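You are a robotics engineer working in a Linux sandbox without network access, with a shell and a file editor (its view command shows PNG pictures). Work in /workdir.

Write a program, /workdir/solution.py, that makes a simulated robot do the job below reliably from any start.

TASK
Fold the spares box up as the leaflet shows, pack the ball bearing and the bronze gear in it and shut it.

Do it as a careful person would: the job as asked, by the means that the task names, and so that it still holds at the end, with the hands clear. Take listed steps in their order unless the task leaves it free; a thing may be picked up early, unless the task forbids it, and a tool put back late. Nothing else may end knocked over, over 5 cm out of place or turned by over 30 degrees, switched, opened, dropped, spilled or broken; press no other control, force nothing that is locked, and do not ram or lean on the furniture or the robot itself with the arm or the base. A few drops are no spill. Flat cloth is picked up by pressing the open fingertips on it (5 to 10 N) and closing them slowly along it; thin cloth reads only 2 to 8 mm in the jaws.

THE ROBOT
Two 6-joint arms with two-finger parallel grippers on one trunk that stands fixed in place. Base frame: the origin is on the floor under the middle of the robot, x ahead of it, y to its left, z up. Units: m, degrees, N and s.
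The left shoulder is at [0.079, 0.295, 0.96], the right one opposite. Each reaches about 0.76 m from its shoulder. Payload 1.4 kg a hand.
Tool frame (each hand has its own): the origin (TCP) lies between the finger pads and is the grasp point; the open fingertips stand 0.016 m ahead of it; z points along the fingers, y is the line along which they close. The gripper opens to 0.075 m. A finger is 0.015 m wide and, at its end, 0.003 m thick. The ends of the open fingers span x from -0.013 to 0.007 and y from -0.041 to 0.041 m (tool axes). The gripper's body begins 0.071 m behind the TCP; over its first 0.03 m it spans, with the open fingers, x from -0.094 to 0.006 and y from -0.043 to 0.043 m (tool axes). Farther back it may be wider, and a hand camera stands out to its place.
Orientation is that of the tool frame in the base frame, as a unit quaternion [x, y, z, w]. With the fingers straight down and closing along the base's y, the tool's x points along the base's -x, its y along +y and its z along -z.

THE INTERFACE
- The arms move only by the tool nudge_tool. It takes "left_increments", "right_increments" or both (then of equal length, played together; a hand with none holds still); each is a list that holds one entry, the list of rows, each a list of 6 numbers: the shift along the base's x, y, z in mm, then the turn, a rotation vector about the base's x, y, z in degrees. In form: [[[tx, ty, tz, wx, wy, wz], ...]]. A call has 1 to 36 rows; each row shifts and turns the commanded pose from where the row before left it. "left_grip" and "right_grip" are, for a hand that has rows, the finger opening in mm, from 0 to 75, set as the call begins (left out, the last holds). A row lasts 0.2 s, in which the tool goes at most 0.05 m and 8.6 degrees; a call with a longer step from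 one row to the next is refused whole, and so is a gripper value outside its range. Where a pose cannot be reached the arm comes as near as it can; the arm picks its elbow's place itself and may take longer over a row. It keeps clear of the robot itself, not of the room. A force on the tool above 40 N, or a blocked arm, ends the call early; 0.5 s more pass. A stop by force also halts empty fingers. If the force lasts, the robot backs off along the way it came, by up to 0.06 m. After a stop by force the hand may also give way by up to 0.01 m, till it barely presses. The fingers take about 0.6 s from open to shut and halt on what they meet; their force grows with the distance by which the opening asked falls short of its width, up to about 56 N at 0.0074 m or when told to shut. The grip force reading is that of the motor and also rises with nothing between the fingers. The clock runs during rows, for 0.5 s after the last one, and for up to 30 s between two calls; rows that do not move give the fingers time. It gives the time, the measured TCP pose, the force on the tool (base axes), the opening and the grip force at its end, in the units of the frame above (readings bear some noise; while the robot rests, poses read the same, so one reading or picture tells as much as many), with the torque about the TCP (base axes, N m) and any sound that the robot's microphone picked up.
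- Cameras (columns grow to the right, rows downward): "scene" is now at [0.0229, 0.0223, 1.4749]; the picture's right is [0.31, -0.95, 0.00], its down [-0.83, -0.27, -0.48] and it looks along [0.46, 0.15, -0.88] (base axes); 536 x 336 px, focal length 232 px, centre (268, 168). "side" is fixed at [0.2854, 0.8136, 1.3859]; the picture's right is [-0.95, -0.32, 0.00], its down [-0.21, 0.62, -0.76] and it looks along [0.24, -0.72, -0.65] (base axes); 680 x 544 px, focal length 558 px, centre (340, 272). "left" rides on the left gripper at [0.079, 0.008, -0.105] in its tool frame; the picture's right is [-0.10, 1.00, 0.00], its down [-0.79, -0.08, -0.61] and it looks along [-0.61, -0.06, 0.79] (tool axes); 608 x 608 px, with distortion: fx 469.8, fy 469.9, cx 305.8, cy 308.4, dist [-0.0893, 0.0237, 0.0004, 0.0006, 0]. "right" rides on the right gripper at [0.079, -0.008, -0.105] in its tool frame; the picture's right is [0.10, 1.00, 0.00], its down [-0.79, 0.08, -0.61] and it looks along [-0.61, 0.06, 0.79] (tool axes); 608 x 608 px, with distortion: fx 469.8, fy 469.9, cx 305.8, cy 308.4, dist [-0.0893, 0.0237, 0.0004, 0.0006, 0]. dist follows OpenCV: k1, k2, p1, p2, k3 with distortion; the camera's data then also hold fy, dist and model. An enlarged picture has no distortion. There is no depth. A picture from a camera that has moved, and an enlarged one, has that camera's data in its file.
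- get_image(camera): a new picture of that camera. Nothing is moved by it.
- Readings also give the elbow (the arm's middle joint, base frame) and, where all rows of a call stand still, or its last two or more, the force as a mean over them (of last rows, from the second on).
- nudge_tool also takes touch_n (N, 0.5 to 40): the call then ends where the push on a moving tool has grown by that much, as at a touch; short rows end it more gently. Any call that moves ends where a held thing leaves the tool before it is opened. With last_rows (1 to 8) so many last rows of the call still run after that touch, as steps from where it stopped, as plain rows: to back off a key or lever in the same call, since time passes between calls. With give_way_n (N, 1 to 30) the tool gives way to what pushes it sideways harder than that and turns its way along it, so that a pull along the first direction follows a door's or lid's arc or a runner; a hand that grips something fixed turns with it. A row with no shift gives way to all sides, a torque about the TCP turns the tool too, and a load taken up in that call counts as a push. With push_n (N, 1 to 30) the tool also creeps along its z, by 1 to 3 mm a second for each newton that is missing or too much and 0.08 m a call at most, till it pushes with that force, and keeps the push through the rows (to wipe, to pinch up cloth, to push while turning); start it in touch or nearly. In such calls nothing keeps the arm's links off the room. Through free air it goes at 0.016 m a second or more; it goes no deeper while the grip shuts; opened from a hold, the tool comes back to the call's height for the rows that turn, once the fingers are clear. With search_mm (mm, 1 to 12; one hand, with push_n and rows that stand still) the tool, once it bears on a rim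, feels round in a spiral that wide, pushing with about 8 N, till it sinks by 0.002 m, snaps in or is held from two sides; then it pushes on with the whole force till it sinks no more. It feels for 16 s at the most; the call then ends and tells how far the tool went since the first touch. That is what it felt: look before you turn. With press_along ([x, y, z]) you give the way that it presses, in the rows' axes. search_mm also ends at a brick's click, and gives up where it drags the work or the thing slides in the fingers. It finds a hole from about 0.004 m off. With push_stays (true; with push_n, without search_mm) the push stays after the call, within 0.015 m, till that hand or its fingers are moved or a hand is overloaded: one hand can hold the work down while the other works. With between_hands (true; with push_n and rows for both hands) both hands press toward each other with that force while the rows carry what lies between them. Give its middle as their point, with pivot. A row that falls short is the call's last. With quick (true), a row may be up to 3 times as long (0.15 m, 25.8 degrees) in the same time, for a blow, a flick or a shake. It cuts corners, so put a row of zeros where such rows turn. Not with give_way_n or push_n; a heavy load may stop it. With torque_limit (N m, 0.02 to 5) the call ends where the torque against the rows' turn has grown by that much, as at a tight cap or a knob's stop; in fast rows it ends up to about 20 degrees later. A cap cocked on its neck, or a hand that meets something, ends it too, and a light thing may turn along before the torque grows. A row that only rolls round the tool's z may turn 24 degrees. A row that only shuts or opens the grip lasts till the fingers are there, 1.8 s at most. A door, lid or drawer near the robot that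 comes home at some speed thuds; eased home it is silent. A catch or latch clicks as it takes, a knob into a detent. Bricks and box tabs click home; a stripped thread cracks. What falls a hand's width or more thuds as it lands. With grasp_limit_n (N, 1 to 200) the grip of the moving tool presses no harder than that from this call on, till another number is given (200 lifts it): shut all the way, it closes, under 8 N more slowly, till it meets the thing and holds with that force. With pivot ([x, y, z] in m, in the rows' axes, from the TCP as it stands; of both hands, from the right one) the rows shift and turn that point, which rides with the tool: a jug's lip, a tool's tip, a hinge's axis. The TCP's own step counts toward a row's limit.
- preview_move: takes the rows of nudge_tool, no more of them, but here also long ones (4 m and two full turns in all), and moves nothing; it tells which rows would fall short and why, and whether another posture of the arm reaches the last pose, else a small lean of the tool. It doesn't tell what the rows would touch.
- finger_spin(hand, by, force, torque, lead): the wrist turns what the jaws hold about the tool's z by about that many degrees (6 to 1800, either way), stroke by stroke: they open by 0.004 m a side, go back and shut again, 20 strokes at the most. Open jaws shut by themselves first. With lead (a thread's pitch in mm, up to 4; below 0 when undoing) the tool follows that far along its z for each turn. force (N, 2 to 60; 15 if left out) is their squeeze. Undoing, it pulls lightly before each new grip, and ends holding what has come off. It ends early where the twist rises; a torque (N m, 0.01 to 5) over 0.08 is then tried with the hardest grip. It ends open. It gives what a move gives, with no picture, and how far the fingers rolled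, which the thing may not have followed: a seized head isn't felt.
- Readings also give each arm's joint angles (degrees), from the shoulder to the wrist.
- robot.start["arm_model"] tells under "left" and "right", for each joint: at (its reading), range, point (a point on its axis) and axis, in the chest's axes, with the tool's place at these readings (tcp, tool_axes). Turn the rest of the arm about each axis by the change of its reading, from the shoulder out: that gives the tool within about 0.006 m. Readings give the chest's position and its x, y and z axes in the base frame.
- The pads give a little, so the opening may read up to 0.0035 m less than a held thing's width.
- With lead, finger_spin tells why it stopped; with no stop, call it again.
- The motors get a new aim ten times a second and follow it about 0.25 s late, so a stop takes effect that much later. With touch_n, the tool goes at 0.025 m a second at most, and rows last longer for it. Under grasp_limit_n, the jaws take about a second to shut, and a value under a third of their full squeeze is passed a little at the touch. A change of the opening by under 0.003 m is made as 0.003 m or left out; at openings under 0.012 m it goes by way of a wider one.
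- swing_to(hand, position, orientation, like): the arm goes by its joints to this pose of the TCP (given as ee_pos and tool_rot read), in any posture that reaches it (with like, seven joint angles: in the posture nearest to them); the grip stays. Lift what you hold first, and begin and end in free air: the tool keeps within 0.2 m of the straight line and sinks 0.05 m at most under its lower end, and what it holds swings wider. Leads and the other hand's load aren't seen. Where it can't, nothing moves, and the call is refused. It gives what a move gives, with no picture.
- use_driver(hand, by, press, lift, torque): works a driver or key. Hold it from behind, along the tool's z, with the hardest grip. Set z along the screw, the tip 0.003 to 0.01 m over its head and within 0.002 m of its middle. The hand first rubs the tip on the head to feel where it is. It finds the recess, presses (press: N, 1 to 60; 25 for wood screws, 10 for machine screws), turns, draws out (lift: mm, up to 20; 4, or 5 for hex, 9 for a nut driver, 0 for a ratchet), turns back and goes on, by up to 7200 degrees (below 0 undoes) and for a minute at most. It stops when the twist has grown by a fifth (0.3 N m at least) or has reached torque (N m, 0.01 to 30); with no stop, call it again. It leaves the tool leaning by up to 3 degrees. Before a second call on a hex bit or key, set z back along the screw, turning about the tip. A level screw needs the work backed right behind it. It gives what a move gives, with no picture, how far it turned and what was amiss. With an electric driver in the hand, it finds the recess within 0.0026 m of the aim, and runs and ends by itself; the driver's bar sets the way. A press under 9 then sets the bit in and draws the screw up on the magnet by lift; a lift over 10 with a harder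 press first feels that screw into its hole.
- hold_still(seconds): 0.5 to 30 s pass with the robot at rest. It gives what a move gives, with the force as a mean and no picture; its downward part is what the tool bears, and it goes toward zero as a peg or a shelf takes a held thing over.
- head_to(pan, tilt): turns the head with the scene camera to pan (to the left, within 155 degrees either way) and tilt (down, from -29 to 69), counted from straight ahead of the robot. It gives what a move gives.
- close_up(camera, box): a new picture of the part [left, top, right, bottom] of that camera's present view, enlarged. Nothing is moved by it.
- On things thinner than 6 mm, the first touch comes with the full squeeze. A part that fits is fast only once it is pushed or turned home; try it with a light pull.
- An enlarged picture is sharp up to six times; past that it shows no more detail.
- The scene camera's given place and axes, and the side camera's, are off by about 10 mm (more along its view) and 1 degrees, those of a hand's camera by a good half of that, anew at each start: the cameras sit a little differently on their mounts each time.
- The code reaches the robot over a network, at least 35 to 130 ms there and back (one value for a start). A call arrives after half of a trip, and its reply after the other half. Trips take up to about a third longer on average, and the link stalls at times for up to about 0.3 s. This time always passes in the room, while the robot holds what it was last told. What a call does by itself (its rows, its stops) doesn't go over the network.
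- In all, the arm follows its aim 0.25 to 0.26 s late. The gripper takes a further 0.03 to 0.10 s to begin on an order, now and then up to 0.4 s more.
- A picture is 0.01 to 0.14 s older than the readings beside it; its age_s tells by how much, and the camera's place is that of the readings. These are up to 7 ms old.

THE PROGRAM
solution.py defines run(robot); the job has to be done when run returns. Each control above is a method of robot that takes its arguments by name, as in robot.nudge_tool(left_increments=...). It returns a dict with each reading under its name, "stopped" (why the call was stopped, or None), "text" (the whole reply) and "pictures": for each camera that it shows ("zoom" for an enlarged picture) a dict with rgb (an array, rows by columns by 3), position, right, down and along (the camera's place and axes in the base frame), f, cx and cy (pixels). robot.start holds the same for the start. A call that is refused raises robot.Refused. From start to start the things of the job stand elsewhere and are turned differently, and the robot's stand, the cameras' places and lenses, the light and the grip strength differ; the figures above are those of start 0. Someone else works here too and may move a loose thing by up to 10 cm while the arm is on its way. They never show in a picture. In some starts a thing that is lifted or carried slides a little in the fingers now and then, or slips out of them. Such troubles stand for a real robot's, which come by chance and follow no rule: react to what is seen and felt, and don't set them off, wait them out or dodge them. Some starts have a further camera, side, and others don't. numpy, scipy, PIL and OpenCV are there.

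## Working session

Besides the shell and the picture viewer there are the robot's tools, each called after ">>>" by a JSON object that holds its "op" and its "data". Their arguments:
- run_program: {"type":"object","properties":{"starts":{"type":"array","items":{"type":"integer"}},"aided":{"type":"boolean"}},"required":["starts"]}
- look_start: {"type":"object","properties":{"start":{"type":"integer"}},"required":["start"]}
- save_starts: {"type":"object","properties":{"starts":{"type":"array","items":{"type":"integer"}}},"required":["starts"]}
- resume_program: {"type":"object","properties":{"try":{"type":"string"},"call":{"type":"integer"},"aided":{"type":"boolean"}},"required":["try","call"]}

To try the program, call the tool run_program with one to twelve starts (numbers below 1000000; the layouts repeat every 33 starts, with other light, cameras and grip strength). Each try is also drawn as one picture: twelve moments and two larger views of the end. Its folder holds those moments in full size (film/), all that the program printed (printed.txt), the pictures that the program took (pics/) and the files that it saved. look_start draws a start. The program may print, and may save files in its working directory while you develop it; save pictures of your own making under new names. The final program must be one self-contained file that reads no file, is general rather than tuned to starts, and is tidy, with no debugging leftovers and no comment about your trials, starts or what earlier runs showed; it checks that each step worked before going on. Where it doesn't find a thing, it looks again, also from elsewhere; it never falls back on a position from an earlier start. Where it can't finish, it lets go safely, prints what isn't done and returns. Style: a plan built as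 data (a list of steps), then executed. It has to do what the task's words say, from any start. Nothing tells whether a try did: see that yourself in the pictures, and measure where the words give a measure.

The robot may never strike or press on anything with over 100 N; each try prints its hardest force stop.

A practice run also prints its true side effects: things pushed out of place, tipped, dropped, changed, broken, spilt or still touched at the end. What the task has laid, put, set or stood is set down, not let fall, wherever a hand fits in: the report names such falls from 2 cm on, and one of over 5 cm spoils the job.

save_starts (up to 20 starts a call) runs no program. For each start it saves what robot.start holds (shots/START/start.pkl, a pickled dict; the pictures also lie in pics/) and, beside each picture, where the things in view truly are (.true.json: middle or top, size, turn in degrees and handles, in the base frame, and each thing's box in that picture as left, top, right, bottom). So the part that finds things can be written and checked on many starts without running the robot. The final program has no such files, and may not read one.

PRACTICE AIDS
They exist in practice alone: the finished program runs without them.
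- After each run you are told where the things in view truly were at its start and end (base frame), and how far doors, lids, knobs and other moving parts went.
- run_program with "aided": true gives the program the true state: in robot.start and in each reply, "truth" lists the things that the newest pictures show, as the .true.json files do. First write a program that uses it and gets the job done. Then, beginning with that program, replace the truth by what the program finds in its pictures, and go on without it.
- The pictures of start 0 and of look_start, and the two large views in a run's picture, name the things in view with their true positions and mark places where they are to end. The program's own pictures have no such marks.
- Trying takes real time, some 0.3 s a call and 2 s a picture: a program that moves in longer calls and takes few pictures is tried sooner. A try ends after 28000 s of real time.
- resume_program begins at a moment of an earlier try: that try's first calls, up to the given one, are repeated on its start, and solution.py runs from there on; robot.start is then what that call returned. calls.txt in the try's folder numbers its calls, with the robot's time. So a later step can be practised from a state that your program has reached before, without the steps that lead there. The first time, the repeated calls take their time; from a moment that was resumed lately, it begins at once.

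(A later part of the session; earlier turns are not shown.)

```bash
cd /workdir; cat dev/e_box.py dev/e_see.py dev/f_plan.py
```

```text
# ---------------------------------------------------------------- the box

def mirrored(half):
    return half + [(-x, y) for x, y in half[::-1]]


# Panels of the flat blank: parent, a point on the crease, the direction away from the crease, and the outline.
PANELS = {
    "base": (None, (0, 0), (1, 0), mirrored([(76.4, -76.5), (76.4, 76.6)])),
    "front wall": ("base", (0, -76.5), (0, -1), mirrored([(78, -76.5), (78, -121.6)])),
    "wall top": ("front wall", (0, -121.6), (0, -1), mirrored([(73.5, -121.6), (73.5, -128.3)])),
    "inner wall": ("wall top", (0, -128.3), (0, -1), mirrored(
        [(73.2, -128.3), (70.6, -170.2), (60, -170.2), (57, -173.2), (27, -173.2), (24, -170.2)])),
    "back wall": ("base", (0, 76.6), (0, 1), mirrored([(76, 76.6), (76, 121.6)])),
    "lid": ("back wall", (0, 121.6), (0, 1), mirrored([(72, 121.6), (72, 264.5)])),
    "lid flap": ("lid", (0, 264.5), (0, 1), mirrored([(66, 264.5), (55.1, 299)])),
}
for hand, way in (("right", 1), ("left", -1)):
    for name, parent, crease, out, shape in (
            ("side", "base", (76.4, 0), (1, 0), [(76.4, -73.2), (121.3, -73.2), (121.3, 73.2), (76.4, 73.2)]),
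            ("front ear", hand + " side", (99.6, -73.2), (0, -1),
             [(79.9, -73.2), (79.9, -130.8), (109.5, -130.8), (119.3, -111), (119.3, -73.2)]),
            ("back ear", hand + " side", (99.6, 73.2), (0, 1),
             [(79.9, 73.2), (79.9, 124.9), (109.3, 124.9), (119.3, 104.9), (119.3, 73.2)]),
            ("lid wing", "lid", (72, 192), (1, 0),
             [(72, 127.6), (81.1, 130.1), (90.1, 137.8), (99.2, 150.4), (108.4, 168), (108.4, 242.7), (72, 256.2)])):
        PANELS[hand + " " + name] = (parent, (way * crease[0], crease[1]), (way * out[0], out[1]),
                                     [(way * x, y) for x, y in shape])


class Box:
    """Where the box lies, and how far each crease is folded."""

    def __init__(self, centre, yaw, angles=None):
        self.centre, self.yaw = vec(centre[0], centre[1], 0), yaw
        self.angles = {name: 0.0 for name in PANELS} | (angles or {})

    def folded(self, angles):
        return Box(self.centre, self.yaw, self.angles | angles)

    @cached_property
    def frames(self):
        """For each panel, R and t that take its points from the flat blank to the world."""
        turns = rot(np.array([self.angles[name] * vec(out[1], -out[0], 0) for name, (_, _, out, _) in PANELS.items()]))
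        frames = {"base": (rot_z(self.yaw), self.centre)}
        for (name, (parent, crease, _, _)), turn in zip(PANELS.items(), turns):
            if parent:
                (R, t), pivot = frames[parent], vec(*crease, CARD / 2)
                frames[name] = R @ turn, t + R @ (pivot - turn @ pivot)
        return frames

    def at(self, name, *p):
        R, t = self.frames[name]
        return R @ vec(*p) + t

    def crease(self, name):
        """Origin and axes of a crease: away from it in the parent's plane, along it, and out of the parent's inner face."""
        parent, crease, out, _ = PANELS[name]
        R, t = self.frames[parent]
        return R @ vec(*crease, CARD / 2) + t, R @ np.array([[out[0], -out[1], 0], [out[1], out[0], 0], [0, 0, 1.0]])

    def panel(self, name):
        """Origin and axes of a panel: away from its crease, along it, and out of its inner face."""
        origin, axes = self.crease(name)
        return origin, axes @ rot(-self.angles[name] * EY)

    def points(self, names=PANELS):
        """Points all over these panels."""
        return np.concatenate([np.zeros((0, 3))] + [SURFACES[name] @ self.frames[name][0].T + self.frames[name][1] for name in names])

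    def raised_points(self, names):
        points = self.points(names)
        return points[points[:, 2] > 2 * CARD]

    def edge_height(self, name):
        origin, axes = self.panel(name)
        return (origin + axes @ vec(span(name), 0, -CARD / 2))[2]

    def toward(self, other, share, turned_share=None):
        """The box part of the way to where another lies, and to how it is folded."""
        turn = wrap(other.yaw - self.yaw) * (share if turned_share is None else turned_share)
        return Box(self.centre + share * (other.centre - self.centre), self.yaw + turn,
                   {name: angle + share * (other.angles[name] - angle) for name, angle in self.angles.items()})


def surface_points(outline, step=9):
    corners = np.array(outline, float)
    rim = [a + t * (b - a) for a, b in zip(corners, np.roll(corners, -1, 0))
           for t in np.linspace(0, 1, 1 + int(norm(b - a) / 6), endpoint=False)]
    low, high = corners.min(0), corners.max(0)
    inner = [(x, y) for x in np.arange(low[0] + step, high[0], 1.5 * step) for y in np.arange(low[1] + step, high[1], 1.5 * step)
             if cv2.pointPolygonTest(corners.astype(np.float32), (x, y), True) > 4]
    return np.array([(x, y, CARD / 2) for x, y in rim + inner])


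def extent(name):
    """A panel's length from its crease, and its two ends along the crease."""
    _, crease, out, outline = PANELS[name]
    corners = np.array(outline) - crease
    along = corners @ [-out[1], out[0]]
    return (corners @ out).max(), along.min(), along.max()


def span(name):
    """A panel's length, without the tabs of the inner wall."""
    return 42 if name == "inner wall" else extent(name)[0]


def carried(name):
    """A panel and all that hang on it."""
    return [name] + [panel for child in PANELS if PANELS[child][0] == name for panel in carried(child)]


SURFACES = {name: surface_points(panel[3]) for name, panel in PANELS.items()}
THINGS = {"ball bearing": (52, 18), "bronze gear": (54, 16)}       # width and height


def thing_points(name):
    """Points round a thing's upper rim, from the middle of its foot."""
    width, height = THINGS[name]
    turns = np.arange(0, 360, 15)
    return vecs(width / 2 * cosd(turns), width / 2 * sind(turns), height)


# ---------------------------------------------------------------- finding things in pictures

class Overhead:
    """Part of a picture, laid on a level plane at the height z. Columns run along x and rows along y."""

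    def __init__(self, view, low, high, step=1.0, z=0.0):
        self.eye, self.low, self.step, self.z = view.p, vec(*low[:2]), step, z
        self.places = vecs(*np.meshgrid(*(np.arange(a, b, step) for a, b in zip(self.low, high))), z)
        self.rgb = view.sample(view.project(self.places))
        self.tint = blueness(self.rgb)

    def pixels(self, P):
        sight = P - self.eye
        return (self.eye[:2] + sight[..., :2] * (self.z - self.eye[2]) / sight[..., 2:] - self.low) / self.step

    def cardness(self, tints):
        """1 on the card's blue faces, -1 on its cut edges and on the table, about 0 on what is grey."""
        wood, card = tints
        return np.nan_to_num(np.clip(2.2 * (self.tint - wood) / (card - wood) - 1.1, -1, 1)).astype(np.float32)


def cut_edges():
    """Short pieces of the card's cut edges: their panels' numbers, their corners and the ways they face."""
    pieces = []
    for number, (name, (_, _, _, outline)) in enumerate(PANELS.items()):
        creases = [(vec(*crease), vec(*out)) for other, (parent, crease, out, _) in PANELS.items() if parent and name in (other, parent)]
        corners = np.array(outline, float)
        sense = np.sign(cv2.contourArea(corners.astype(np.float32), True))
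        for a, b in zip(corners, np.roll(corners, -1, 0)):
            if all(abs((a - crease) @ out) + abs((b - crease) @ out) > 1 for crease, out in creases):
                ends = np.linspace(a, b, 2 + int(norm(b - a) / 8))
                pieces += [(number, [(*p, 0), (*q, 0), (*q, CARD), (*p, CARD)], sense * cross(unit(vec(*b - a, 0)), EZ))
                           for p, q in zip(ends, ends[1:])]
    return [np.array(part) for part in zip(*pieces)]


def bounds(outline):
    """Eight lines (a, b, c) round an outline: inside it, a x + b y + c is below 0 for all of them."""
    return np.resize(ConvexHull(outline).equations, (8, 3))


CUT_EDGES = cut_edges()
BOUNDS = np.array([bounds(panel[3]) for panel in PANELS.values()])
FACES = [np.array([[(x, y, z) for x, y in panel[3]] for z in (0, CARD)]) for panel in PANELS.values()]


def corners_of(box):
    return np.concatenate([faces.reshape(-1, 3) @ R.T + t for faces, (R, t) in zip(FACES, box.frames.values())])


def sketch(box, top, fine=2):
    """How much of each pixel of an overhead picture the box's faces would cover."""
    R, t = [np.array(part) for part in zip(*box.frames.values())]
    numbers, quads, facing = CUT_EDGES
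    quads = quads @ inverse(R[numbers]) + t[numbers, None]
    quads = quads[dot(turned(R[numbers], facing), top.eye - quads[:, 0]) > 0]
    points, eye = (quads.mean(1) - t[:, None]) @ R - CARD / 2 * EZ, (top.eye - t[:, None]) @ R - CARD / 2 * EZ
    share = points[..., 2:] / (points[..., 2:] - eye[..., 2:] + 1e-9)
    crossing = points + share * (eye - points) + EZ
    hidden = ((crossing @ inverse(BOUNDS)).max(-1) < 0) & (share[..., 0] > 0.002) & (share[..., 0] < 1)

    def dots(P):
        return np.round(((top.pixels(P) + 0.5) * fine - 0.5) * 16).astype(np.int32)

    height, width = top.tint.shape
    picture = np.zeros((height * fine, width * fine), np.uint8)
    ends = np.cumsum([len(face) for faces in FACES for face in faces])
    for face in np.split(dots(corners_of(box)), ends[:-1]):
        cv2.fillPoly(picture, [face], 255, shift=4)
    for quad in dots(quads[~hidden.any(0)]):
        cv2.fillConvexPoly(picture, quad, 0, shift=4)
    return cv2.resize(picture, (width, height), interpolation=cv2.INTER_AREA).astype(np.float32) / 255


def least_angle(box, name):
    """A panel cannot be bent back into the table."""
    parent = PANELS[name][0]
    return 0 if parent == "base" else max(least_angle(box, parent) - box.angles[parent], -60 if "ear" in name else -25)


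class Likeness:
    """Fits a box to an overhead picture. Creases of which it shows nothing stay as they are expected to be."""

    def __init__(self, top, tints, expected, things=()):
        self.top, self.seen, self.expected = top, top.cardness(tints), expected
        for place in things:
            cv2.circle(self.seen, top.pixels(place + 9 * EZ).astype(int).tolist(), int(33 / top.step), 0, -1)

    def score(self, box):
        surprise = np.abs(vec(*box.angles.values()) - vec(*self.expected.angles.values()))
        return np.vdot(sketch(box, self.top), self.seen) * self.top.step ** 2 - np.minimum(3 * surprise, 50 + 0.3 * surprise).sum()

    def placed(self, box, yaws):
        """The box at the place and turn at which it matches best."""
        middle, found = self.top.places.mean((0, 1)), []
        for yaw in yaws:
            trial = Box(middle - rot_z(yaw) @ vec(0, 60, 0), yaw, box.angles)
            cover = sketch(trial, self.top)
            _, score, _, spot = cv2.minMaxLoc(cv2.filter2D(self.seen, -1, cover, borderType=cv2.BORDER_CONSTANT))
            shift = (vec(*spot) - np.array(cover.shape[::-1]) // 2) * self.top.step
            found.append((score, Box(trial.centre[:2] + shift, yaw, box.angles)))
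        return max(found, key=lambda pair: pair[0])[1]

    def scanned(self, box, names):
        """The box with these creases, one after the other, at the angles that match best."""
        for name in names:
            angles = [box.angles[name], self.expected.angles[name], *np.arange(least_angle(box, name), 150, 4)]
            box = max((box.folded({name: angle}) for angle in angles), key=self.score)
        return box

    def refined(self, box, free, sizes):
        """The box after all small changes of its place and of the free creases that improve the match."""
        arm = rot_z(-box.yaw) @ (corners_of(box).mean(0) - box.centre)

        def made(x):
            trial = Box(x[:2] - (rot_z(x[2]) @ arm)[:2], x[2], box.angles | dict(zip(free, x[3:])))
            return trial.folded({name: max(trial.angles[name], least_angle(trial, name)) for name in free})

        moves = np.diag([1, 1, 0.4] + [0.7 if name in ("back wall", "lid") else 2 for name in free])
        moves = np.array([*moves] + [2 * np.eye(len(moves))[3 + free.index(PANELS[name][0])] - 2.5 * np.eye(len(moves))[k]
                                     for k, name in enumerate(free, 3) if PANELS[name][0] in free and "ear" not in name])
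        x = np.r_[(box.centre + rot_z(box.yaw) @ arm)[:2], box.yaw, [box.angles[name] for name in free]]
        best, before = self.score(box), x
        for size in sizes:
            drift, before = x - before, x
            for move in [drift, *moves * size]:
                for step in (move, -move):
                    while (score := self.score(made(x + step))) > best + 1:
                        best, x = score, x + step
        return made(x)

    def agreement(self, box):
        """The share of the box's outline that the picture bears out."""
        cover = sketch(box, self.top)
        rim = np.abs(cover - cv2.GaussianBlur(cover, (0, 0), 5 / self.top.step))
        return np.vdot(rim * (2 * cover - 1), self.seen) / rim.sum()


def find_thing(view, name, tints, low, high):
    """The foot of the bearing (bright rings round a dark one) or the gear (an orange disc) in a rectangle, or None."""
    top = Overhead(view, low[:2] - 36, high[:2] + 36, z=THINGS[name][1] - 1)
    radius = np.hypot(*np.mgrid[-36:37, -36:37])

    def mean(picture, inner, outer):
        ring = ((radius >= inner) & (radius < outer)).astype(np.float32)
        return cv2.filter2D(np.nan_to_num(picture, nan=np.nanmean(picture)).astype(np.float32), -1, ring / ring.sum())

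    if np.isnan(top.tint).all():
        return None
    if name == "ball bearing":
        light = np.log(top.rgb.sum(-1) + 20)
        match = np.minimum(mean(light, 12.5, 15.5), mean(light, 22, 25)) - mean(light, 17, 20.5)
        match *= match > 0.4
    else:
        orange = np.clip((tints[0] - top.tint) / 0.12, 0, 1)
        glow = orange * top.rgb[..., 0] ** 2
        match = (mean(glow, 9, 24) - mean(glow, 27, 31)) * (mean(orange, 9, 24) - mean(orange, 29, 35) > 0.6)
    _, score, _, (column, row) = cv2.minMaxLoc(match[36:-36, 36:-36])
    return top.places[row + 36, column + 36] * [1, 1, 0] if score > 0 else None


class Table:
    """The table's front edge, and the room that the robot's body and all that stands about leave over it."""

    LOW, STEP = vec(-100, -700, 0), 10

    def __init__(self, view, tints, box, things):
        top = Overhead(view, (170, -700), (900, 700), 5)
        seen = top.cardness(tints)
        x, wood = top.places[0, :, 0], ndimage.binary_opening(seen < -0.65, np.ones((3, 3)))
        self.front = np.percentile(x[wood[80:200].argmax(1)], 40) + 12
        known = ndimage.binary_dilation(sketch(box, top) > 0, iterations=3)
        for place in things:
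            known |= norm(top.places - place) < 50
        taken = ndimage.binary_opening(~wood & ~known, np.ones((2, 2))) & (x > self.front + 15)
        first = np.where(taken.any(1), taken.argmax(1), len(x) - 1)
        light = top.rgb.sum(-1)
        pale = ndimage.maximum_filter1d(light, 5)[np.arange(len(first)), first] > 1.3 * np.median(light[wood])
        lean = 0.4 * ndimage.median_filter(pale * 1.0, 9)
        cells = self.LOW + self.STEP * np.stack(np.indices((100, 140, 50)), -1)
        x_, z = cells[..., 0], cells[..., 2]
        filled = (x_ >= (x[first][::2, None] + lean[::2, None] * z)) & (z < 330) | (x_ < 175) & (z < 145)
        self.distances = self.STEP * (ndimage.distance_transform_edt(~filled) - 0.5)

    def room(self, points):
        return ndimage.map_coordinates(self.distances, np.moveaxis((points - self.LOW) / self.STEP, -1, 0), order=1, mode="nearest")
# ---------------------------------------------------------------- choosing how to hold the hands

# A finger by height over its tip: where its sloping edge lies along the tool's x, and how thick it is.
FIN_HEIGHT, FIN_EDGE, FIN_THICK = np.array([(0, -5.5, 2.5), (16, -20, 6), (26, -30, 8), (36, -40, 12), (56, -62, 21), (71, -95, 27)]).T
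FIN_FRONT = 6.5
PARKED = {"left": (vec(290, 330, 190), down(0, (-20, 0, 0))), "right": (vec(290, -330, 190), down(0, (-20, 0, 0)))}
AWAY = {"left": (vec(240, 430, 190), down(25, (-20, 0, 0))), "right": (vec(240, -430, 190), down(-25, (-20, 0, 0)))}
HOLDS = np.array([down(heading, lean * vec(cosd(way), sind(way), 0)) for heading in range(0, 360, 15)
                  for lean in (0, 12, 24, 36, 48) for way in range(0, 360, 30) if lean or not way])

FINGER_SKIN = np.array([(x, way * np.interp(h, FIN_HEIGHT, FIN_THICK), -h) for h in range(0, 56, 3) for way in (-1, 1)
                        for x in np.linspace(FIN_FRONT, np.interp(h, FIN_HEIGHT, FIN_EDGE), 4 + h // 3)], np.float32)


def finger_points(gap=0, step=2):
    """Points along the fingers' edges, from the middle of the fingertips in the tool's axes."""
    h = np.r_[0:30:step, 30:71:5]
    edge, thick = np.interp(h, FIN_HEIGHT, FIN_EDGE), np.interp(h, FIN_HEIGHT, FIN_THICK)
    return np.concatenate([vecs(x, way * (gap / 2 + thick), -h) for x in (FIN_FRONT, edge) for way in (-1, 1)])


def lowest(R, gap=0):
    """The hand's lowest point, from the middle of the fingertips."""
    points = finger_points(gap) @ inverse(R)
    weight = np.exp(points[..., 2].min(-1, keepdims=True) - points[..., 2]) ** 3
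    return (points * weight[..., None]).sum(-2) / weight.sum(-1)[..., None]


def hand_distances(p, R, gap, points):
    """For each pose, how near the fingers and the gripper's body come to these points."""
    X = inverse(R).astype(np.float32) @ points.T.astype(np.float32) - turned(inverse(R), p).astype(np.float32)[..., None]
    x, y, h = X[:, 0], np.abs(X[:, 1]), -X[:, 2]
    body = np.maximum(np.maximum(np.abs(x + 45) - 53, y - 44), np.abs(h - 98) - 27)
    y -= gap / 2
    near = (x < FIN_FRONT + 12) & (y > -12) & (y < 20 + h / 3) & (h > -12) & (h < 83)
    x, y, h, fingers = x[near], y[near], h[near], np.full_like(body, 12)
    fingers[near] = np.max([x - FIN_FRONT, 0.74 * (np.interp(h, FIN_HEIGHT, FIN_EDGE) - x),
                            y - np.interp(h, FIN_HEIGHT, FIN_THICK), -y, -h, h - 71], 0)
    return fingers.min(1), body.min(1)


def rating(marks):
    return marks.min(0) + 0.1 * marks.mean(0) - 0.1


class Ways:
    """Possible paths of one hand, rated: 1 is ample room everywhere, below 0 won't do.

    A path begins and ends in free air. p, R and load run over the paths and their waypoints; gaps and boxes give
    the opening and the box's state at each waypoint; the fingers may touch the panels named in touched."""

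    def __init__(self, arm, scene, p, R, load, gaps, boxes, touched, merit=1, keep=150):
        count, length = p.shape[:2]
        R, load = np.broadcast_to(R, (count, length, 3, 3)), np.broadcast_to(load, (count, length, 6))
        gaps, merit = np.broadcast_to(gaps, length), np.broadcast_to(merit, count)
        on_table = np.where((load[..., 2] < -5) & (p[..., 2] < 12), p[..., 0], np.inf).min(1)
        merit = np.minimum(merit, (on_table - scene.table.front - 4) / 10)
        index = np.flatnonzero(merit > 0)
        index = index[arm.margin(arm.solve(p[index, length // 2], R[index, length // 2], 1)) > 0]
        q = arm.solve(p[index], R[index], 2)
        forced = q + arm.yielding(q, load[index])
        marks = [merit[index], (np.minimum(arm.margin(q), arm.margin(forced)).min(1) - 4) / 14,
                 (MOST_LAG - arm.lag(q, forced - q).max(1)) / 15]
        marks = np.minimum(marks + [np.full(len(q), 1.3)], 1.3)
        park = arm.solve(*PARKED[arm.side])
        postures = np.concatenate([park + np.c_[[0.4, 0.6, 0.8]] * (q[:, :1] - park), q,
                                   park + np.c_[[0.8, 0.6, 0.4]] * (q[:, -1:] - park)], 1)
        stages = [(k + 3, gaps[i], scene.obstacles(boxes[i], touched if 0 < k < length - 1 else ()))
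                  for k in sorted(range(-3, length + 3), key=lambda k: abs(k - length / 2)) for i in [np.clip(k, 0, length - 1)]]
        order, best = np.argsort(-rating(marks)), np.zeros(0, int)
        for first in range(0, min(len(order), 1200), 200):
            batch = order[first:first + 200]
            bar = np.clip(rating(marks[:, best[-1]]), -0.3, 0.9) if len(best) == keep else -0.3
            for k, gap, obstacles in stages:
                batch = batch[rating(marks[:, batch]) > bar]
                if len(batch):
                    marks[-1, batch] = np.minimum(marks[-1, batch], self.clearance(arm, scene, postures[batch, k], gap, obstacles))
            best = np.r_[best, batch]
            best = best[np.argsort(-rating(marks[:, best]))[:keep]]
            if len(best) == keep and rating(marks[:, best[-1]]) > 0.9:
                break
        self.side, self.index, self.score, self.marks = arm.side, index[best], rating(marks[:, best]), marks.T[best]
        self.p, self.R, self.load = p[self.index], R[self.index], load[self.index]
        self.balls = arm.balls(*arm.chain(np.concatenate([q[best], forced[best, 1:-1], postures[best][:, [1, 2, -3, -2]]], 1)))

    @staticmethod
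    def clearance(arm, scene, q, gap, obstacles):
        p, R, axes, points = arm.true_chain(q)
        balls = arm.balls(p, R, axes, points)
        fingers = finger_points(gap)
        marks = [((balls[..., 2] - RADII).min(1) - 6) / 12, (scene.table.room(balls) - RADII).min(1) / 20,
                 (p[:, 2] + (R[:, 2] @ fingers[fingers[:, 2] < -20].T).min(1) - 4) / 6]
        for points, finger_room in zip(obstacles, (2.5, -20)):
            if len(points):
                fingers, body = hand_distances(p, R, gap, points)
                rest = cKDTree(points).query(balls[:, 10:], distance_upper_bound=80)[0] - RADII[10:]
                marks += [(fingers - finger_room) / 6, (body - 4) / 10, (rest.min(1) - 8) / 15]
        return np.min(marks, 0)

    def path(self, i):
        return list(zip(self.p[i], self.R[i], self.load[i]))


def best_pair(holder, worker):
    """The best paths of a hand that holds still and one that works: their rating and their numbers."""
    best, length = (-9, 0, 0), holder.p.shape[1]
    still = holder.balls[:, [length - 2, 2 * length - 3]]
    rooms = cKDTree(still.reshape(-1, 3)).query(worker.balls, distance_upper_bound=130)[0] - RADII
    owner, _, kind = np.nonzero(rooms < 80)
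    balls = worker.balls[rooms < 80].astype(np.float32)
    for n, i in enumerate(np.argsort(np.arange(len(holder.score)) % 7, kind="stable")):
        if best[0] > 0.9 or n > 60:
            break
        if holder.score[i] <= best[0]:
            continue
        rest = worker.score[owner] > best[0]
        own, others = still[i].reshape(-1, 3).astype(np.float32), balls[rest]
        squares = dot(own, own)[:, None] + np.einsum("ij,ij->i", others, others) - 2 * own @ others.T
        room = (np.sqrt(np.abs(squares)) - np.tile(RADII, 2).astype(np.float32)[:, None]).min(0) - RADII[kind[rest]]
        score = np.minimum(worker.score, holder.score[i])
        np.minimum.at(score, owner[rest][room < 35], (room[room < 35] - 8) / 20)
        if score.max() > best[0]:
            best = score.max(), i, score.argmax()
    return best
```

```bash
cd /workdir; sed -n 1,340p dev/g_ops.py
```

```text
# ---------------------------------------------------------------- paths on the card

SPRING = 0.54                          # share of its deepest fold that a crease keeps
MOMENT = 1.4                           # N mm that a crease resists with, per mm of its length
DRAG = 11                              # N with which the card is pressed to slide it
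# Stages of the front wall's roll: angles of the wall, its top and the inner wall; how far the finger reaches past the
# edge; the jaws' opening; the hand's outward lean; the force outward and upward.
ROLL = (((9, 10, 9), 9, 0, 22, (-2.6, 1)), ((21, 11, 10), 12, 0, 20, (-2.8, 0.5)), ((36, 12, 11), 15, 0, 17, (-2.3, 0)),
        ((54, 12, 11), 17, 20, 15, (-2.2, 0)), ((74, 10, 10), 18, 42, 15, (-1.8, 0)), ((90, 12, 11), 18, 42, 15, (-2.5, -1)),
        ((91, 30, 14), 18, 42, 15, (-3.5, -3)), ((91, 48, 14), 18, 42, 15, (-2, -4.5)), ((90, 66, 14), 18, 42, 15, (-0.5, -6)),
        ((90, 82, 14), 18, 42, 15, (0, -7)), ((90, 90, 42), 16, 29, 12, (-3, -8)), ((90, 90, 62), 13, 22, 6, (-4, -6)))
# Stages of the lid's way: the back wall's angle, the lid's, and how far from the lid's crease the finger pushes.
SHUTTING = ((48, 4, 100), (62, 8, 70), (77, 10, 48), (90, 12, 38), (90, 30, 44), (90, 48, 58), (90, 58, 74), (90, 64, 88))
TUCK_GAP = 41                          # opening of the jaws that straddle the crease of the lid's flap
PAD = vec(-3, 0, -9)                   # where the pads hold a thing, from the middle of the fingertips
SIDES = ["right side", "left side"]
WINGS = ["right lid wing", "left lid wing"]
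FRONT_EARS = ["left front ear", "right front ear"]
BACK_EARS = ["left back ear", "right back ear"]

# How a job is to be done: its rating, the working hand, that hand's path and the path's number, the other hand's path.
Choice = namedtuple("Choice", "score side path number second", defaults=(-9, None, None, None, None))


def other(side):
    return HANDS[1 - HANDS.index(side)]


def best_of(choices, enough=np.inf):
    best = Choice()
    for choice in choices:
        best = max(best, choice, key=lambda choice: choice.score)
        if best.score >= enough:
            break
    return best


def leaning(R):
    return np.degrees(np.arccos(np.clip(-R[..., 2, 2], -1, 1)))


def grid(*ranges):
    return [a.ravel().astype(float) for a in np.meshgrid(*ranges)]


def stacked(ways):
    """Waypoints, each given for many paths, as arrays over the paths and their waypoints."""
    count = max(len(way[0]) for way in ways)
    return [np.stack([np.broadcast_to((*way, NO_LOAD)[k], (count, *shape)) for way in ways], 1)
            for k, shape in enumerate([(3,), (3, 3), (6,)])]


def backed(way, by=70, rise=1.0):
    """A waypoint in free air, back along the fingers and upward."""
    p, R = way[:2]
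    return p + by * unit(rise * EZ - R[..., 2]), R


def crease_moment(name):
    _, low, high = extent(name)
    return MOMENT * (high - low)


def bending(name, rest, angle):
    """The moment that it takes to fold a crease from its angle of rest on to this one."""
    return crease_moment(name) * np.clip((angle - rest) / (rest / SPRING - rest + 8) - rest / 250, 0, 1)


def lowest_corner(R):
    """The lower corner of a fingertip, from its middle."""
    return R[..., 0] * np.where(R[..., 2, :1] > 0, FIN_EDGE[0], FIN_FRONT)


def spanning(box, name, s, level, angle, force=0, rise=0, shift=0):
    """Waypoints of jaws that span a panel from its crease to its edge, one finger on the card and one beside it,
    and turn with it."""
    origin, axes = box.crease(name)
    turn = rot(-angle * axes[:, 1])
    R = turn @ rot(np.degrees(2.7 / span(name)) * axes[:, 1]) @ level
    middle = vecs(span(name) / 2, s, 0.1) @ axes.T - lowest_corner(level)[..., 2:] * EZ
    p = origin + middle @ turn.T + rise * EZ + shift * axes[:, 0]
    if not angle:
        return p, R, push(-force * EZ, lowest_corner(R))
    bending = np.r_[0, 0, 0, -min(angle / 13, 1) * crease_moment(name) * axes[:, 1]]
    return p, R, push(-force * EZ - axes[:, 0], (vecs(0, s, 0) @ axes.T - middle @ turn.T + lowest_corner(R)) * [1, 1, 0] - (p * EZ)) + bending


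def clamping(box, name, r, s, slant, flip):
    """Jaws round a panel, their tips r from its crease and s along it; slant turns the fingers in its plane."""
    origin, axes = box.panel(name)
    R = hand_axes(-vecs(cosd(slant), sind(slant), 0), vecs(-flip * sind(slant), flip * cosd(slant), 0))
    return origin + vecs(r, s, 0) @ axes.T, axes @ R


def pushing(box, name, about, overlap, s, R, moment=0, thrust=0, gap=0):
    """Waypoints at which the (inner) finger reaches so far past a panel's edge and pushes it from outside to fold the
    crease named by about, with a thrust toward that crease; and by what angle the finger overhangs the edge."""
    origin, axes = box.panel(name)
    hinge, ground = box.crease(about)
    edge = origin + vecs(span(name), s, -CARD / 2) @ axes.T
    rise = np.degrees(np.arctan2(-axes[2, 0], -axes[2, 2])) + 180
    upright = axes @ rot(-max(90 - rise, 0) * EY if rise < 300 else (rise - 450) * EY)
    points = finger_points(0, 1)
    if gap:
        points[:, 1] = np.minimum(points[:, 1], 0) - gap / 2
    mirror = vecs(1, np.sign(R[..., 1] @ cross(axes[:, 1], EZ) + 1e-9), 1)
    points = points * mirror[:, None] @ inverse(R) @ upright
    tip = points[:, finger_points(0, 1)[:, 2] == 0, 0].min(1)

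    def leads(overlap):
        return points[..., 2] - 3 * np.maximum(points[..., 0] - tip[:, None] - overlap, 0)

    lead = leads(overlap).max(1)
    weight = np.exp(leads(overlap) - lead[:, None])
    contact = (points * weight[..., None]).sum(1) / weight.sum(1)[:, None]
    p = edge - vecs(overlap + tip, contact[:, 1], lead) @ upright.T
    contact = contact @ upright.T
    lever = p + contact - hinge
    lever -= ground[:, 1] * (lever @ ground[:, 1])[:, None]
    force = moment * cross(lever, ground[:, 1]) / dot(lever, lever)[:, None] - thrust * unit(lever)
    return (p, R, push(force, contact)), np.degrees(np.arctan2(leads(overlap + 6).max(1) - leads(overlap - 3).max(1), 9))


def touching(box, name, r, s, R):
    """Where shut fingers touch a panel's outer face with their tips r from its crease: the fingertips' place, the point
    of touch from there, and how far that is from the crease."""
    origin, axes = box.panel(name)
    skin = FINGER_SKIN @ (inverse(R) @ axes).astype(np.float32)
    lead = skin[..., 2] - 2 * np.maximum(skin[..., 0] + r - span(name), 0)
    weight = np.exp(lead - lead.max(1, keepdims=True))
    contact = (weight[:, None] @ skin)[:, 0] / weight.sum(1)[:, None]
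    return origin + vecs(r, s - contact[:, 1], -CARD / 2 - lead.max(1)) @ axes.T, contact @ axes.T, r + contact[:, 0]


def passing(obstacles, feet, width):
    """How far a thing whose foot goes along these places keeps from what is not below it, once it has been lifted."""
    way = np.concatenate([np.linspace(a, b, 12) for a, b in zip(feet[1:], feet[2:])])[:, None]
    return np.where(obstacles[:, 2] > way[..., 2] - 4, norm((obstacles - way)[..., :2]), 99).min() - width / 2


class Hands:
    """What the hands can do with the box and the loose things. Each job has a method that plans it and one that does it."""

    def __init__(self, rig):
        self.rig, self.box, self.table, self.things = rig, None, None, {}

    def obstacles(self, box, touched):
        """Points of the raised panels and the loose things: those to keep clear of, and those that may be touched."""
        return [np.concatenate([box.raised_points([name for name in PANELS if (name in touched) == which])]
                               + [place + thing_points(name) for name, place in self.things.items() if (name in touched) == which])
                for which in (False, True)]

    def ways(self, side, ways, gaps, boxes, touched, **options):
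        return Ways(self.rig.arms[side], self, *stacked(ways), gaps, boxes, touched, **options)

    def withdraw(self):
        """Let go and take both hands up and away, wherever they are."""
        for side, arm in sorted(self.rig.arms.items(), key=lambda item: -item[1].pose()[0][2]):
            p, R = arm.pose()
            arm.trim = np.zeros(6)
            for ways in ([(p, R)], [(p + max(75 - p[2], 15) * EZ, R)]):
                try:
                    self.rig.go(side, *ways, speed=80, grip=min(arm.gap + 14, 75) if arm.gap > 1 else None)
                except Failed:
                    pass
            self.park(side)

    def park(self, *sides, poses=PARKED):
        self.rig.travel({side: self.rig.arms[side].solve(*poses[side]) for side in sides or HANDS})
        for side in sides or HANDS:
            if not self.rig.arms[side].exact:
                self.rig.renew(side)

    def enter(self, side, way, gap):
        self.rig.travel({side: self.rig.arms[side].solve(*way[:2])}, {side: gap})

    def alone(self, works):
        """The better hand for a job."""
        return best_of(Choice(ways.score[0], ways.side, ways.path(0), ways.index[0]) for ways in map(works, HANDS) if len(ways.score))

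    def pair(self, holds, works):
        """The same, with the other hand holding."""
        best = Choice()
        for worker in sorted(map(works, HANDS), key=lambda ways: -ways.score[:40].sum()):
            if best.score < 0.9 and len(worker.score) and worker.score[0] > best.score:
                holder = holds(other(worker.side))
                score, i, k = best_pair(holder, worker) if len(holder.score) else (-9, 0, 0)
                if score > best.score:
                    best = Choice(score, worker.side, worker.path(k), worker.index[k], holder.path(i))
        return best

    # ---- holding the card down

    def holds(self, side, spots, boxes, force=15, height=CARD, touched=(), lean=0):
        """Ways to press shut fingers on one of these spots of the base, best with this lean toward the lid."""
        R = np.tile(HOLDS, (len(spots), 1, 1))
        corner = lowest(R)
        p = np.repeat([self.box.at("base", x, y, height) for x, y in spots], len(HOLDS), 0) - corner
        way = p, R, push(-force * EZ, corner)
        return self.ways(side, [backed(way)] + [way] * len(boxes) + [backed(way)], 0, boxes[:1] + boxes + boxes[-1:], touched,
                         merit=1.2 - leaning(rot(lean * rot_z(self.box.yaw)[:, 0]) @ R) / 80)

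    def press(self, side, path):
        p, R, load = path[1]
        self.enter(side, path[0], 0)
        self.rig.go(side, (p + 5 * EZ, R), within=2)
        self.rig.go(side, (p, R), (p, R, load), speed=14)

    def lift(self, side, path):
        p, R = self.rig.arms[side].pose()
        self.rig.go(side, (p, path[-1][1]), (p + 8 * EZ, path[-1][1]), path[-1])
        self.park(side)

    # ---- sliding the box

    def drags(self, side, boxes):
        """Ways to press the open fingers on the card and slide it through these places."""
        spots = [(0, y, CARD) for y in (0, 190) if y == 0 or self.box.edge_height("lid") < 4]
        spot, heading, lean = grid(range(len(spots)), np.arange(0, 360, 15), np.arange(-30, 31, 10))
        level = rot_z(heading) @ rot(vecs(0, lean, 0)) @ down(0)
        places = np.array(spots)[spot.astype(int)] - lowest_corner(level)
        ways = [(box.centre + places @ rot_z(box.yaw).T, rot_z(box.yaw) @ level) for box in boxes]
        slide = 0.33 * (ways[-1][0] - ways[0][0]) / (norm(ways[-1][0] - ways[0][0]) + 15)[:, None]
        pressed = [(p, R, push(DRAG * (slide * (k > 0) - EZ), lowest_corner(R))) for k, (p, R) in enumerate(ways)]
        support = [(p[:, 0] - 38 * np.abs(R[:, 0, 1]) - self.table.front - 5) / 15 for p, R in ways]
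        return self.ways(side, [backed(ways[0])] + pressed + [backed(ways[-1])], 75, boxes[:1] + boxes + boxes[-1:], (),
                         merit=np.min(support + [1.25 - np.abs(lean) / 80 - spot / 10], 0), keep=1)

    def carries(self, side, name, boxes):
        """Ways to grip a standing wall and slide the box by it through these places."""
        r, s, flip, slant = grid((span(name) * 0.45,), (0, 25, -25), (1, -1), np.arange(-32, 33, 8))
        ways = [clamping(box, name, r, s, slant, flip) for box in boxes]
        ways = [backed(ways[0]), ways[0]] + [(*way, push(-2 * EZ)) for way in ways[1:]] + [backed(ways[-1])]
        return self.ways(side, ways, [34] + [3] * len(boxes) + [26], boxes[:1] + boxes + boxes[-1:], carried(name),
                         merit=1.25 - np.abs(s) / 200 - np.abs(slant) / 120, keep=1)

    def latched(self):
        return self.box.angles["front wall"] > 80

    def plan_slide(self, goal):
        boxes = [self.box.toward(goal, share) for share in np.linspace(0, 1, 4)]
        if self.latched():
            return best_of(self.alone(lambda side: self.carries(side, name, boxes)) for name in SIDES)
        return self.alone(lambda side: self.drags(side, boxes))

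    def slide(self, choice):
        rig, side, path = self.rig, choice.side, choice.path
        if self.latched():
            self.enter(side, path[0], 34)
            rig.go(side, path[1], within=1.5)
            rig.grip(side, 0, grasp_limit_n=200)
            rig.go(side, *path[2:-1], speed=70)
            rig.grip(side, 26)
            rig.go(side, path[-1])
        else:
            self.enter(side, path[0], 75)
            rig.go(side, (path[1][0] + 7 * EZ, path[1][1]), within=2)
            rig.go(side, path[1][:2], path[1], speed=14)
            rig.go(side, *path[2:-1], speed=50)
            p, R = rig.arms[side].pose()
            rig.go(side, (p, R, push(-DRAG * EZ)), (p, R), (p + 8 * EZ, R), path[-1])
        self.park(side)

    # ---- picking a flat panel off the table

    @staticmethod
    def middle(name):
        return 13 * PANELS[name][2][0] * ("wing" in name)

    def pinch_holds(self, name):
        """Places along a crease, and level hands that close across it."""
        s, heading, lean = grid((0, 22, -22), (90, -90), (-8, -4, 0, 4, 8))
        level = self.box.crease(name)[1] @ rot(vecs(lean, 0, 0)) @ rot_z(heading) @ down(0)
        return s + self.middle(name), level, 1.2 - np.abs(lean) / 25 - np.abs(s) / 200

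    def pinches(self, side, name, top):
        s, level, merit = self.pinch_holds(name)
        ways = [spanning(self.box, name, s, level, angle, force) for angle, force in ((0, 14), (top / 2, 10), (top, 5))]
        boxes = [self.box.folded({name: angle}) for angle in (0, 0, top / 2, top, top / 2)]
        return self.ways(side, [backed(ways[0])] + ways + [backed(ways[0], 80)], span(name) + vec(10, 0, 0, 0, 20), boxes,
                         carried(name), merit=merit, keep=1)

    def tighten(self, side, least, steps):
        """Shut the jaws in their smallest steps till they squeeze."""
        arm = self.rig.arms[side]
        for _ in range(steps):
            if arm.squeeze < least:
                self.rig.grip(side, arm.opening - 3.05, rows=2)
        return arm.squeeze > 2

    def plan_pinch(self, name):
        """The more the hand can roll, the better. The choice's second part is that angle."""
        def rolled(top):
            choice = self.alone(lambda side: self.pinches(side, name, top))
            return choice._replace(score=min(choice.score + 0.3 * (choice.score > 0.3), (top - 10) / 36), second=top)

        return best_of(map(rolled, (52, 44, 38, 33, 28, 24)), 0.8)

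    def lift_edge(self, side, name, s, level, top):
        """Pinch a flat panel between a finger pressed on it and one at its edge, and turn it up."""
        rig, arm, gap = self.rig, self.rig.arms[side], span(name)

        def at(angle, force=0, **more):
            return spanning(self.box, name, s, level, angle, force, **more)

        rig.go(side, at(0, rise=max(4, self.box.edge_height(name)), shift=-3), within=1.5, grip=gap + 18, grasp_limit_n=200)
        with suppress(Failed):
            rig.go(side, at(0, shift=-3), at(0, 9, shift=-3), speed=12)
            for opening in gap + vec(12.6, 7.3, 2):
                rig.go(side, at(0, 9, shift=-5), grip=opening)
            shift = (arm.pose()[0] - at(0)[0]) @ self.box.crease(name)[1][:, 0]
            rig.go(side, at(0, 20, shift=shift), speed=12)
            held = self.tighten(side, 4, 3)
            for angle, force, least in ((2, 20, 11), (13, 19, 7), (28, 17, 5), (top, 27 - top / 3, 0)):
                if held:
                    rig.go(side, at(angle, force, shift=shift), speed=30)
                    held = self.tighten(side, least, 1)
        p, R = arm.pose()
        rig.go(side, (p + 3 * EZ, R), rest=1, grip=gap + 6)
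        rig.go(side, (p + 14 * EZ, R), at(0, rise=32), grip=gap + 10)

    def pinch(self, name, choice):
        s, level = [part[choice.number] for part in self.pinch_holds(name)[:2]]
        self.enter(choice.side, choice.path[0], span(name) + 18)
        self.lift_edge(choice.side, name, s, level, choice.second)
        self.rig.go(choice.side, choice.path[-1])
        self.park(choice.side)

    # ---- folding a panel over

    def folds(self, side, name, top):
        """Ways to push a panel whose edge is off the table over to this angle, and to let it come back."""
        R, s, start = HOLDS, self.middle(name), self.box.angles[name]
        bite = min(span(name) * sind(start) - 1, 16)
        angles = [start, *np.linspace(start + 16, top, 2 + int((top - start) / 22)), 0.75 * top, SPRING * top - 15]
        boxes = [self.box.folded({name: angle}) for angle in angles]
        first, overhang = pushing(boxes[0], name, name, bite, s, R)
        ways = [(first[0] + 6 * self.box.crease(name)[1][:, 0], R)]
        for box, angle in zip(boxes[1:], angles[1:]):
            moment = 0.85 * bending(name, start, angle)
```

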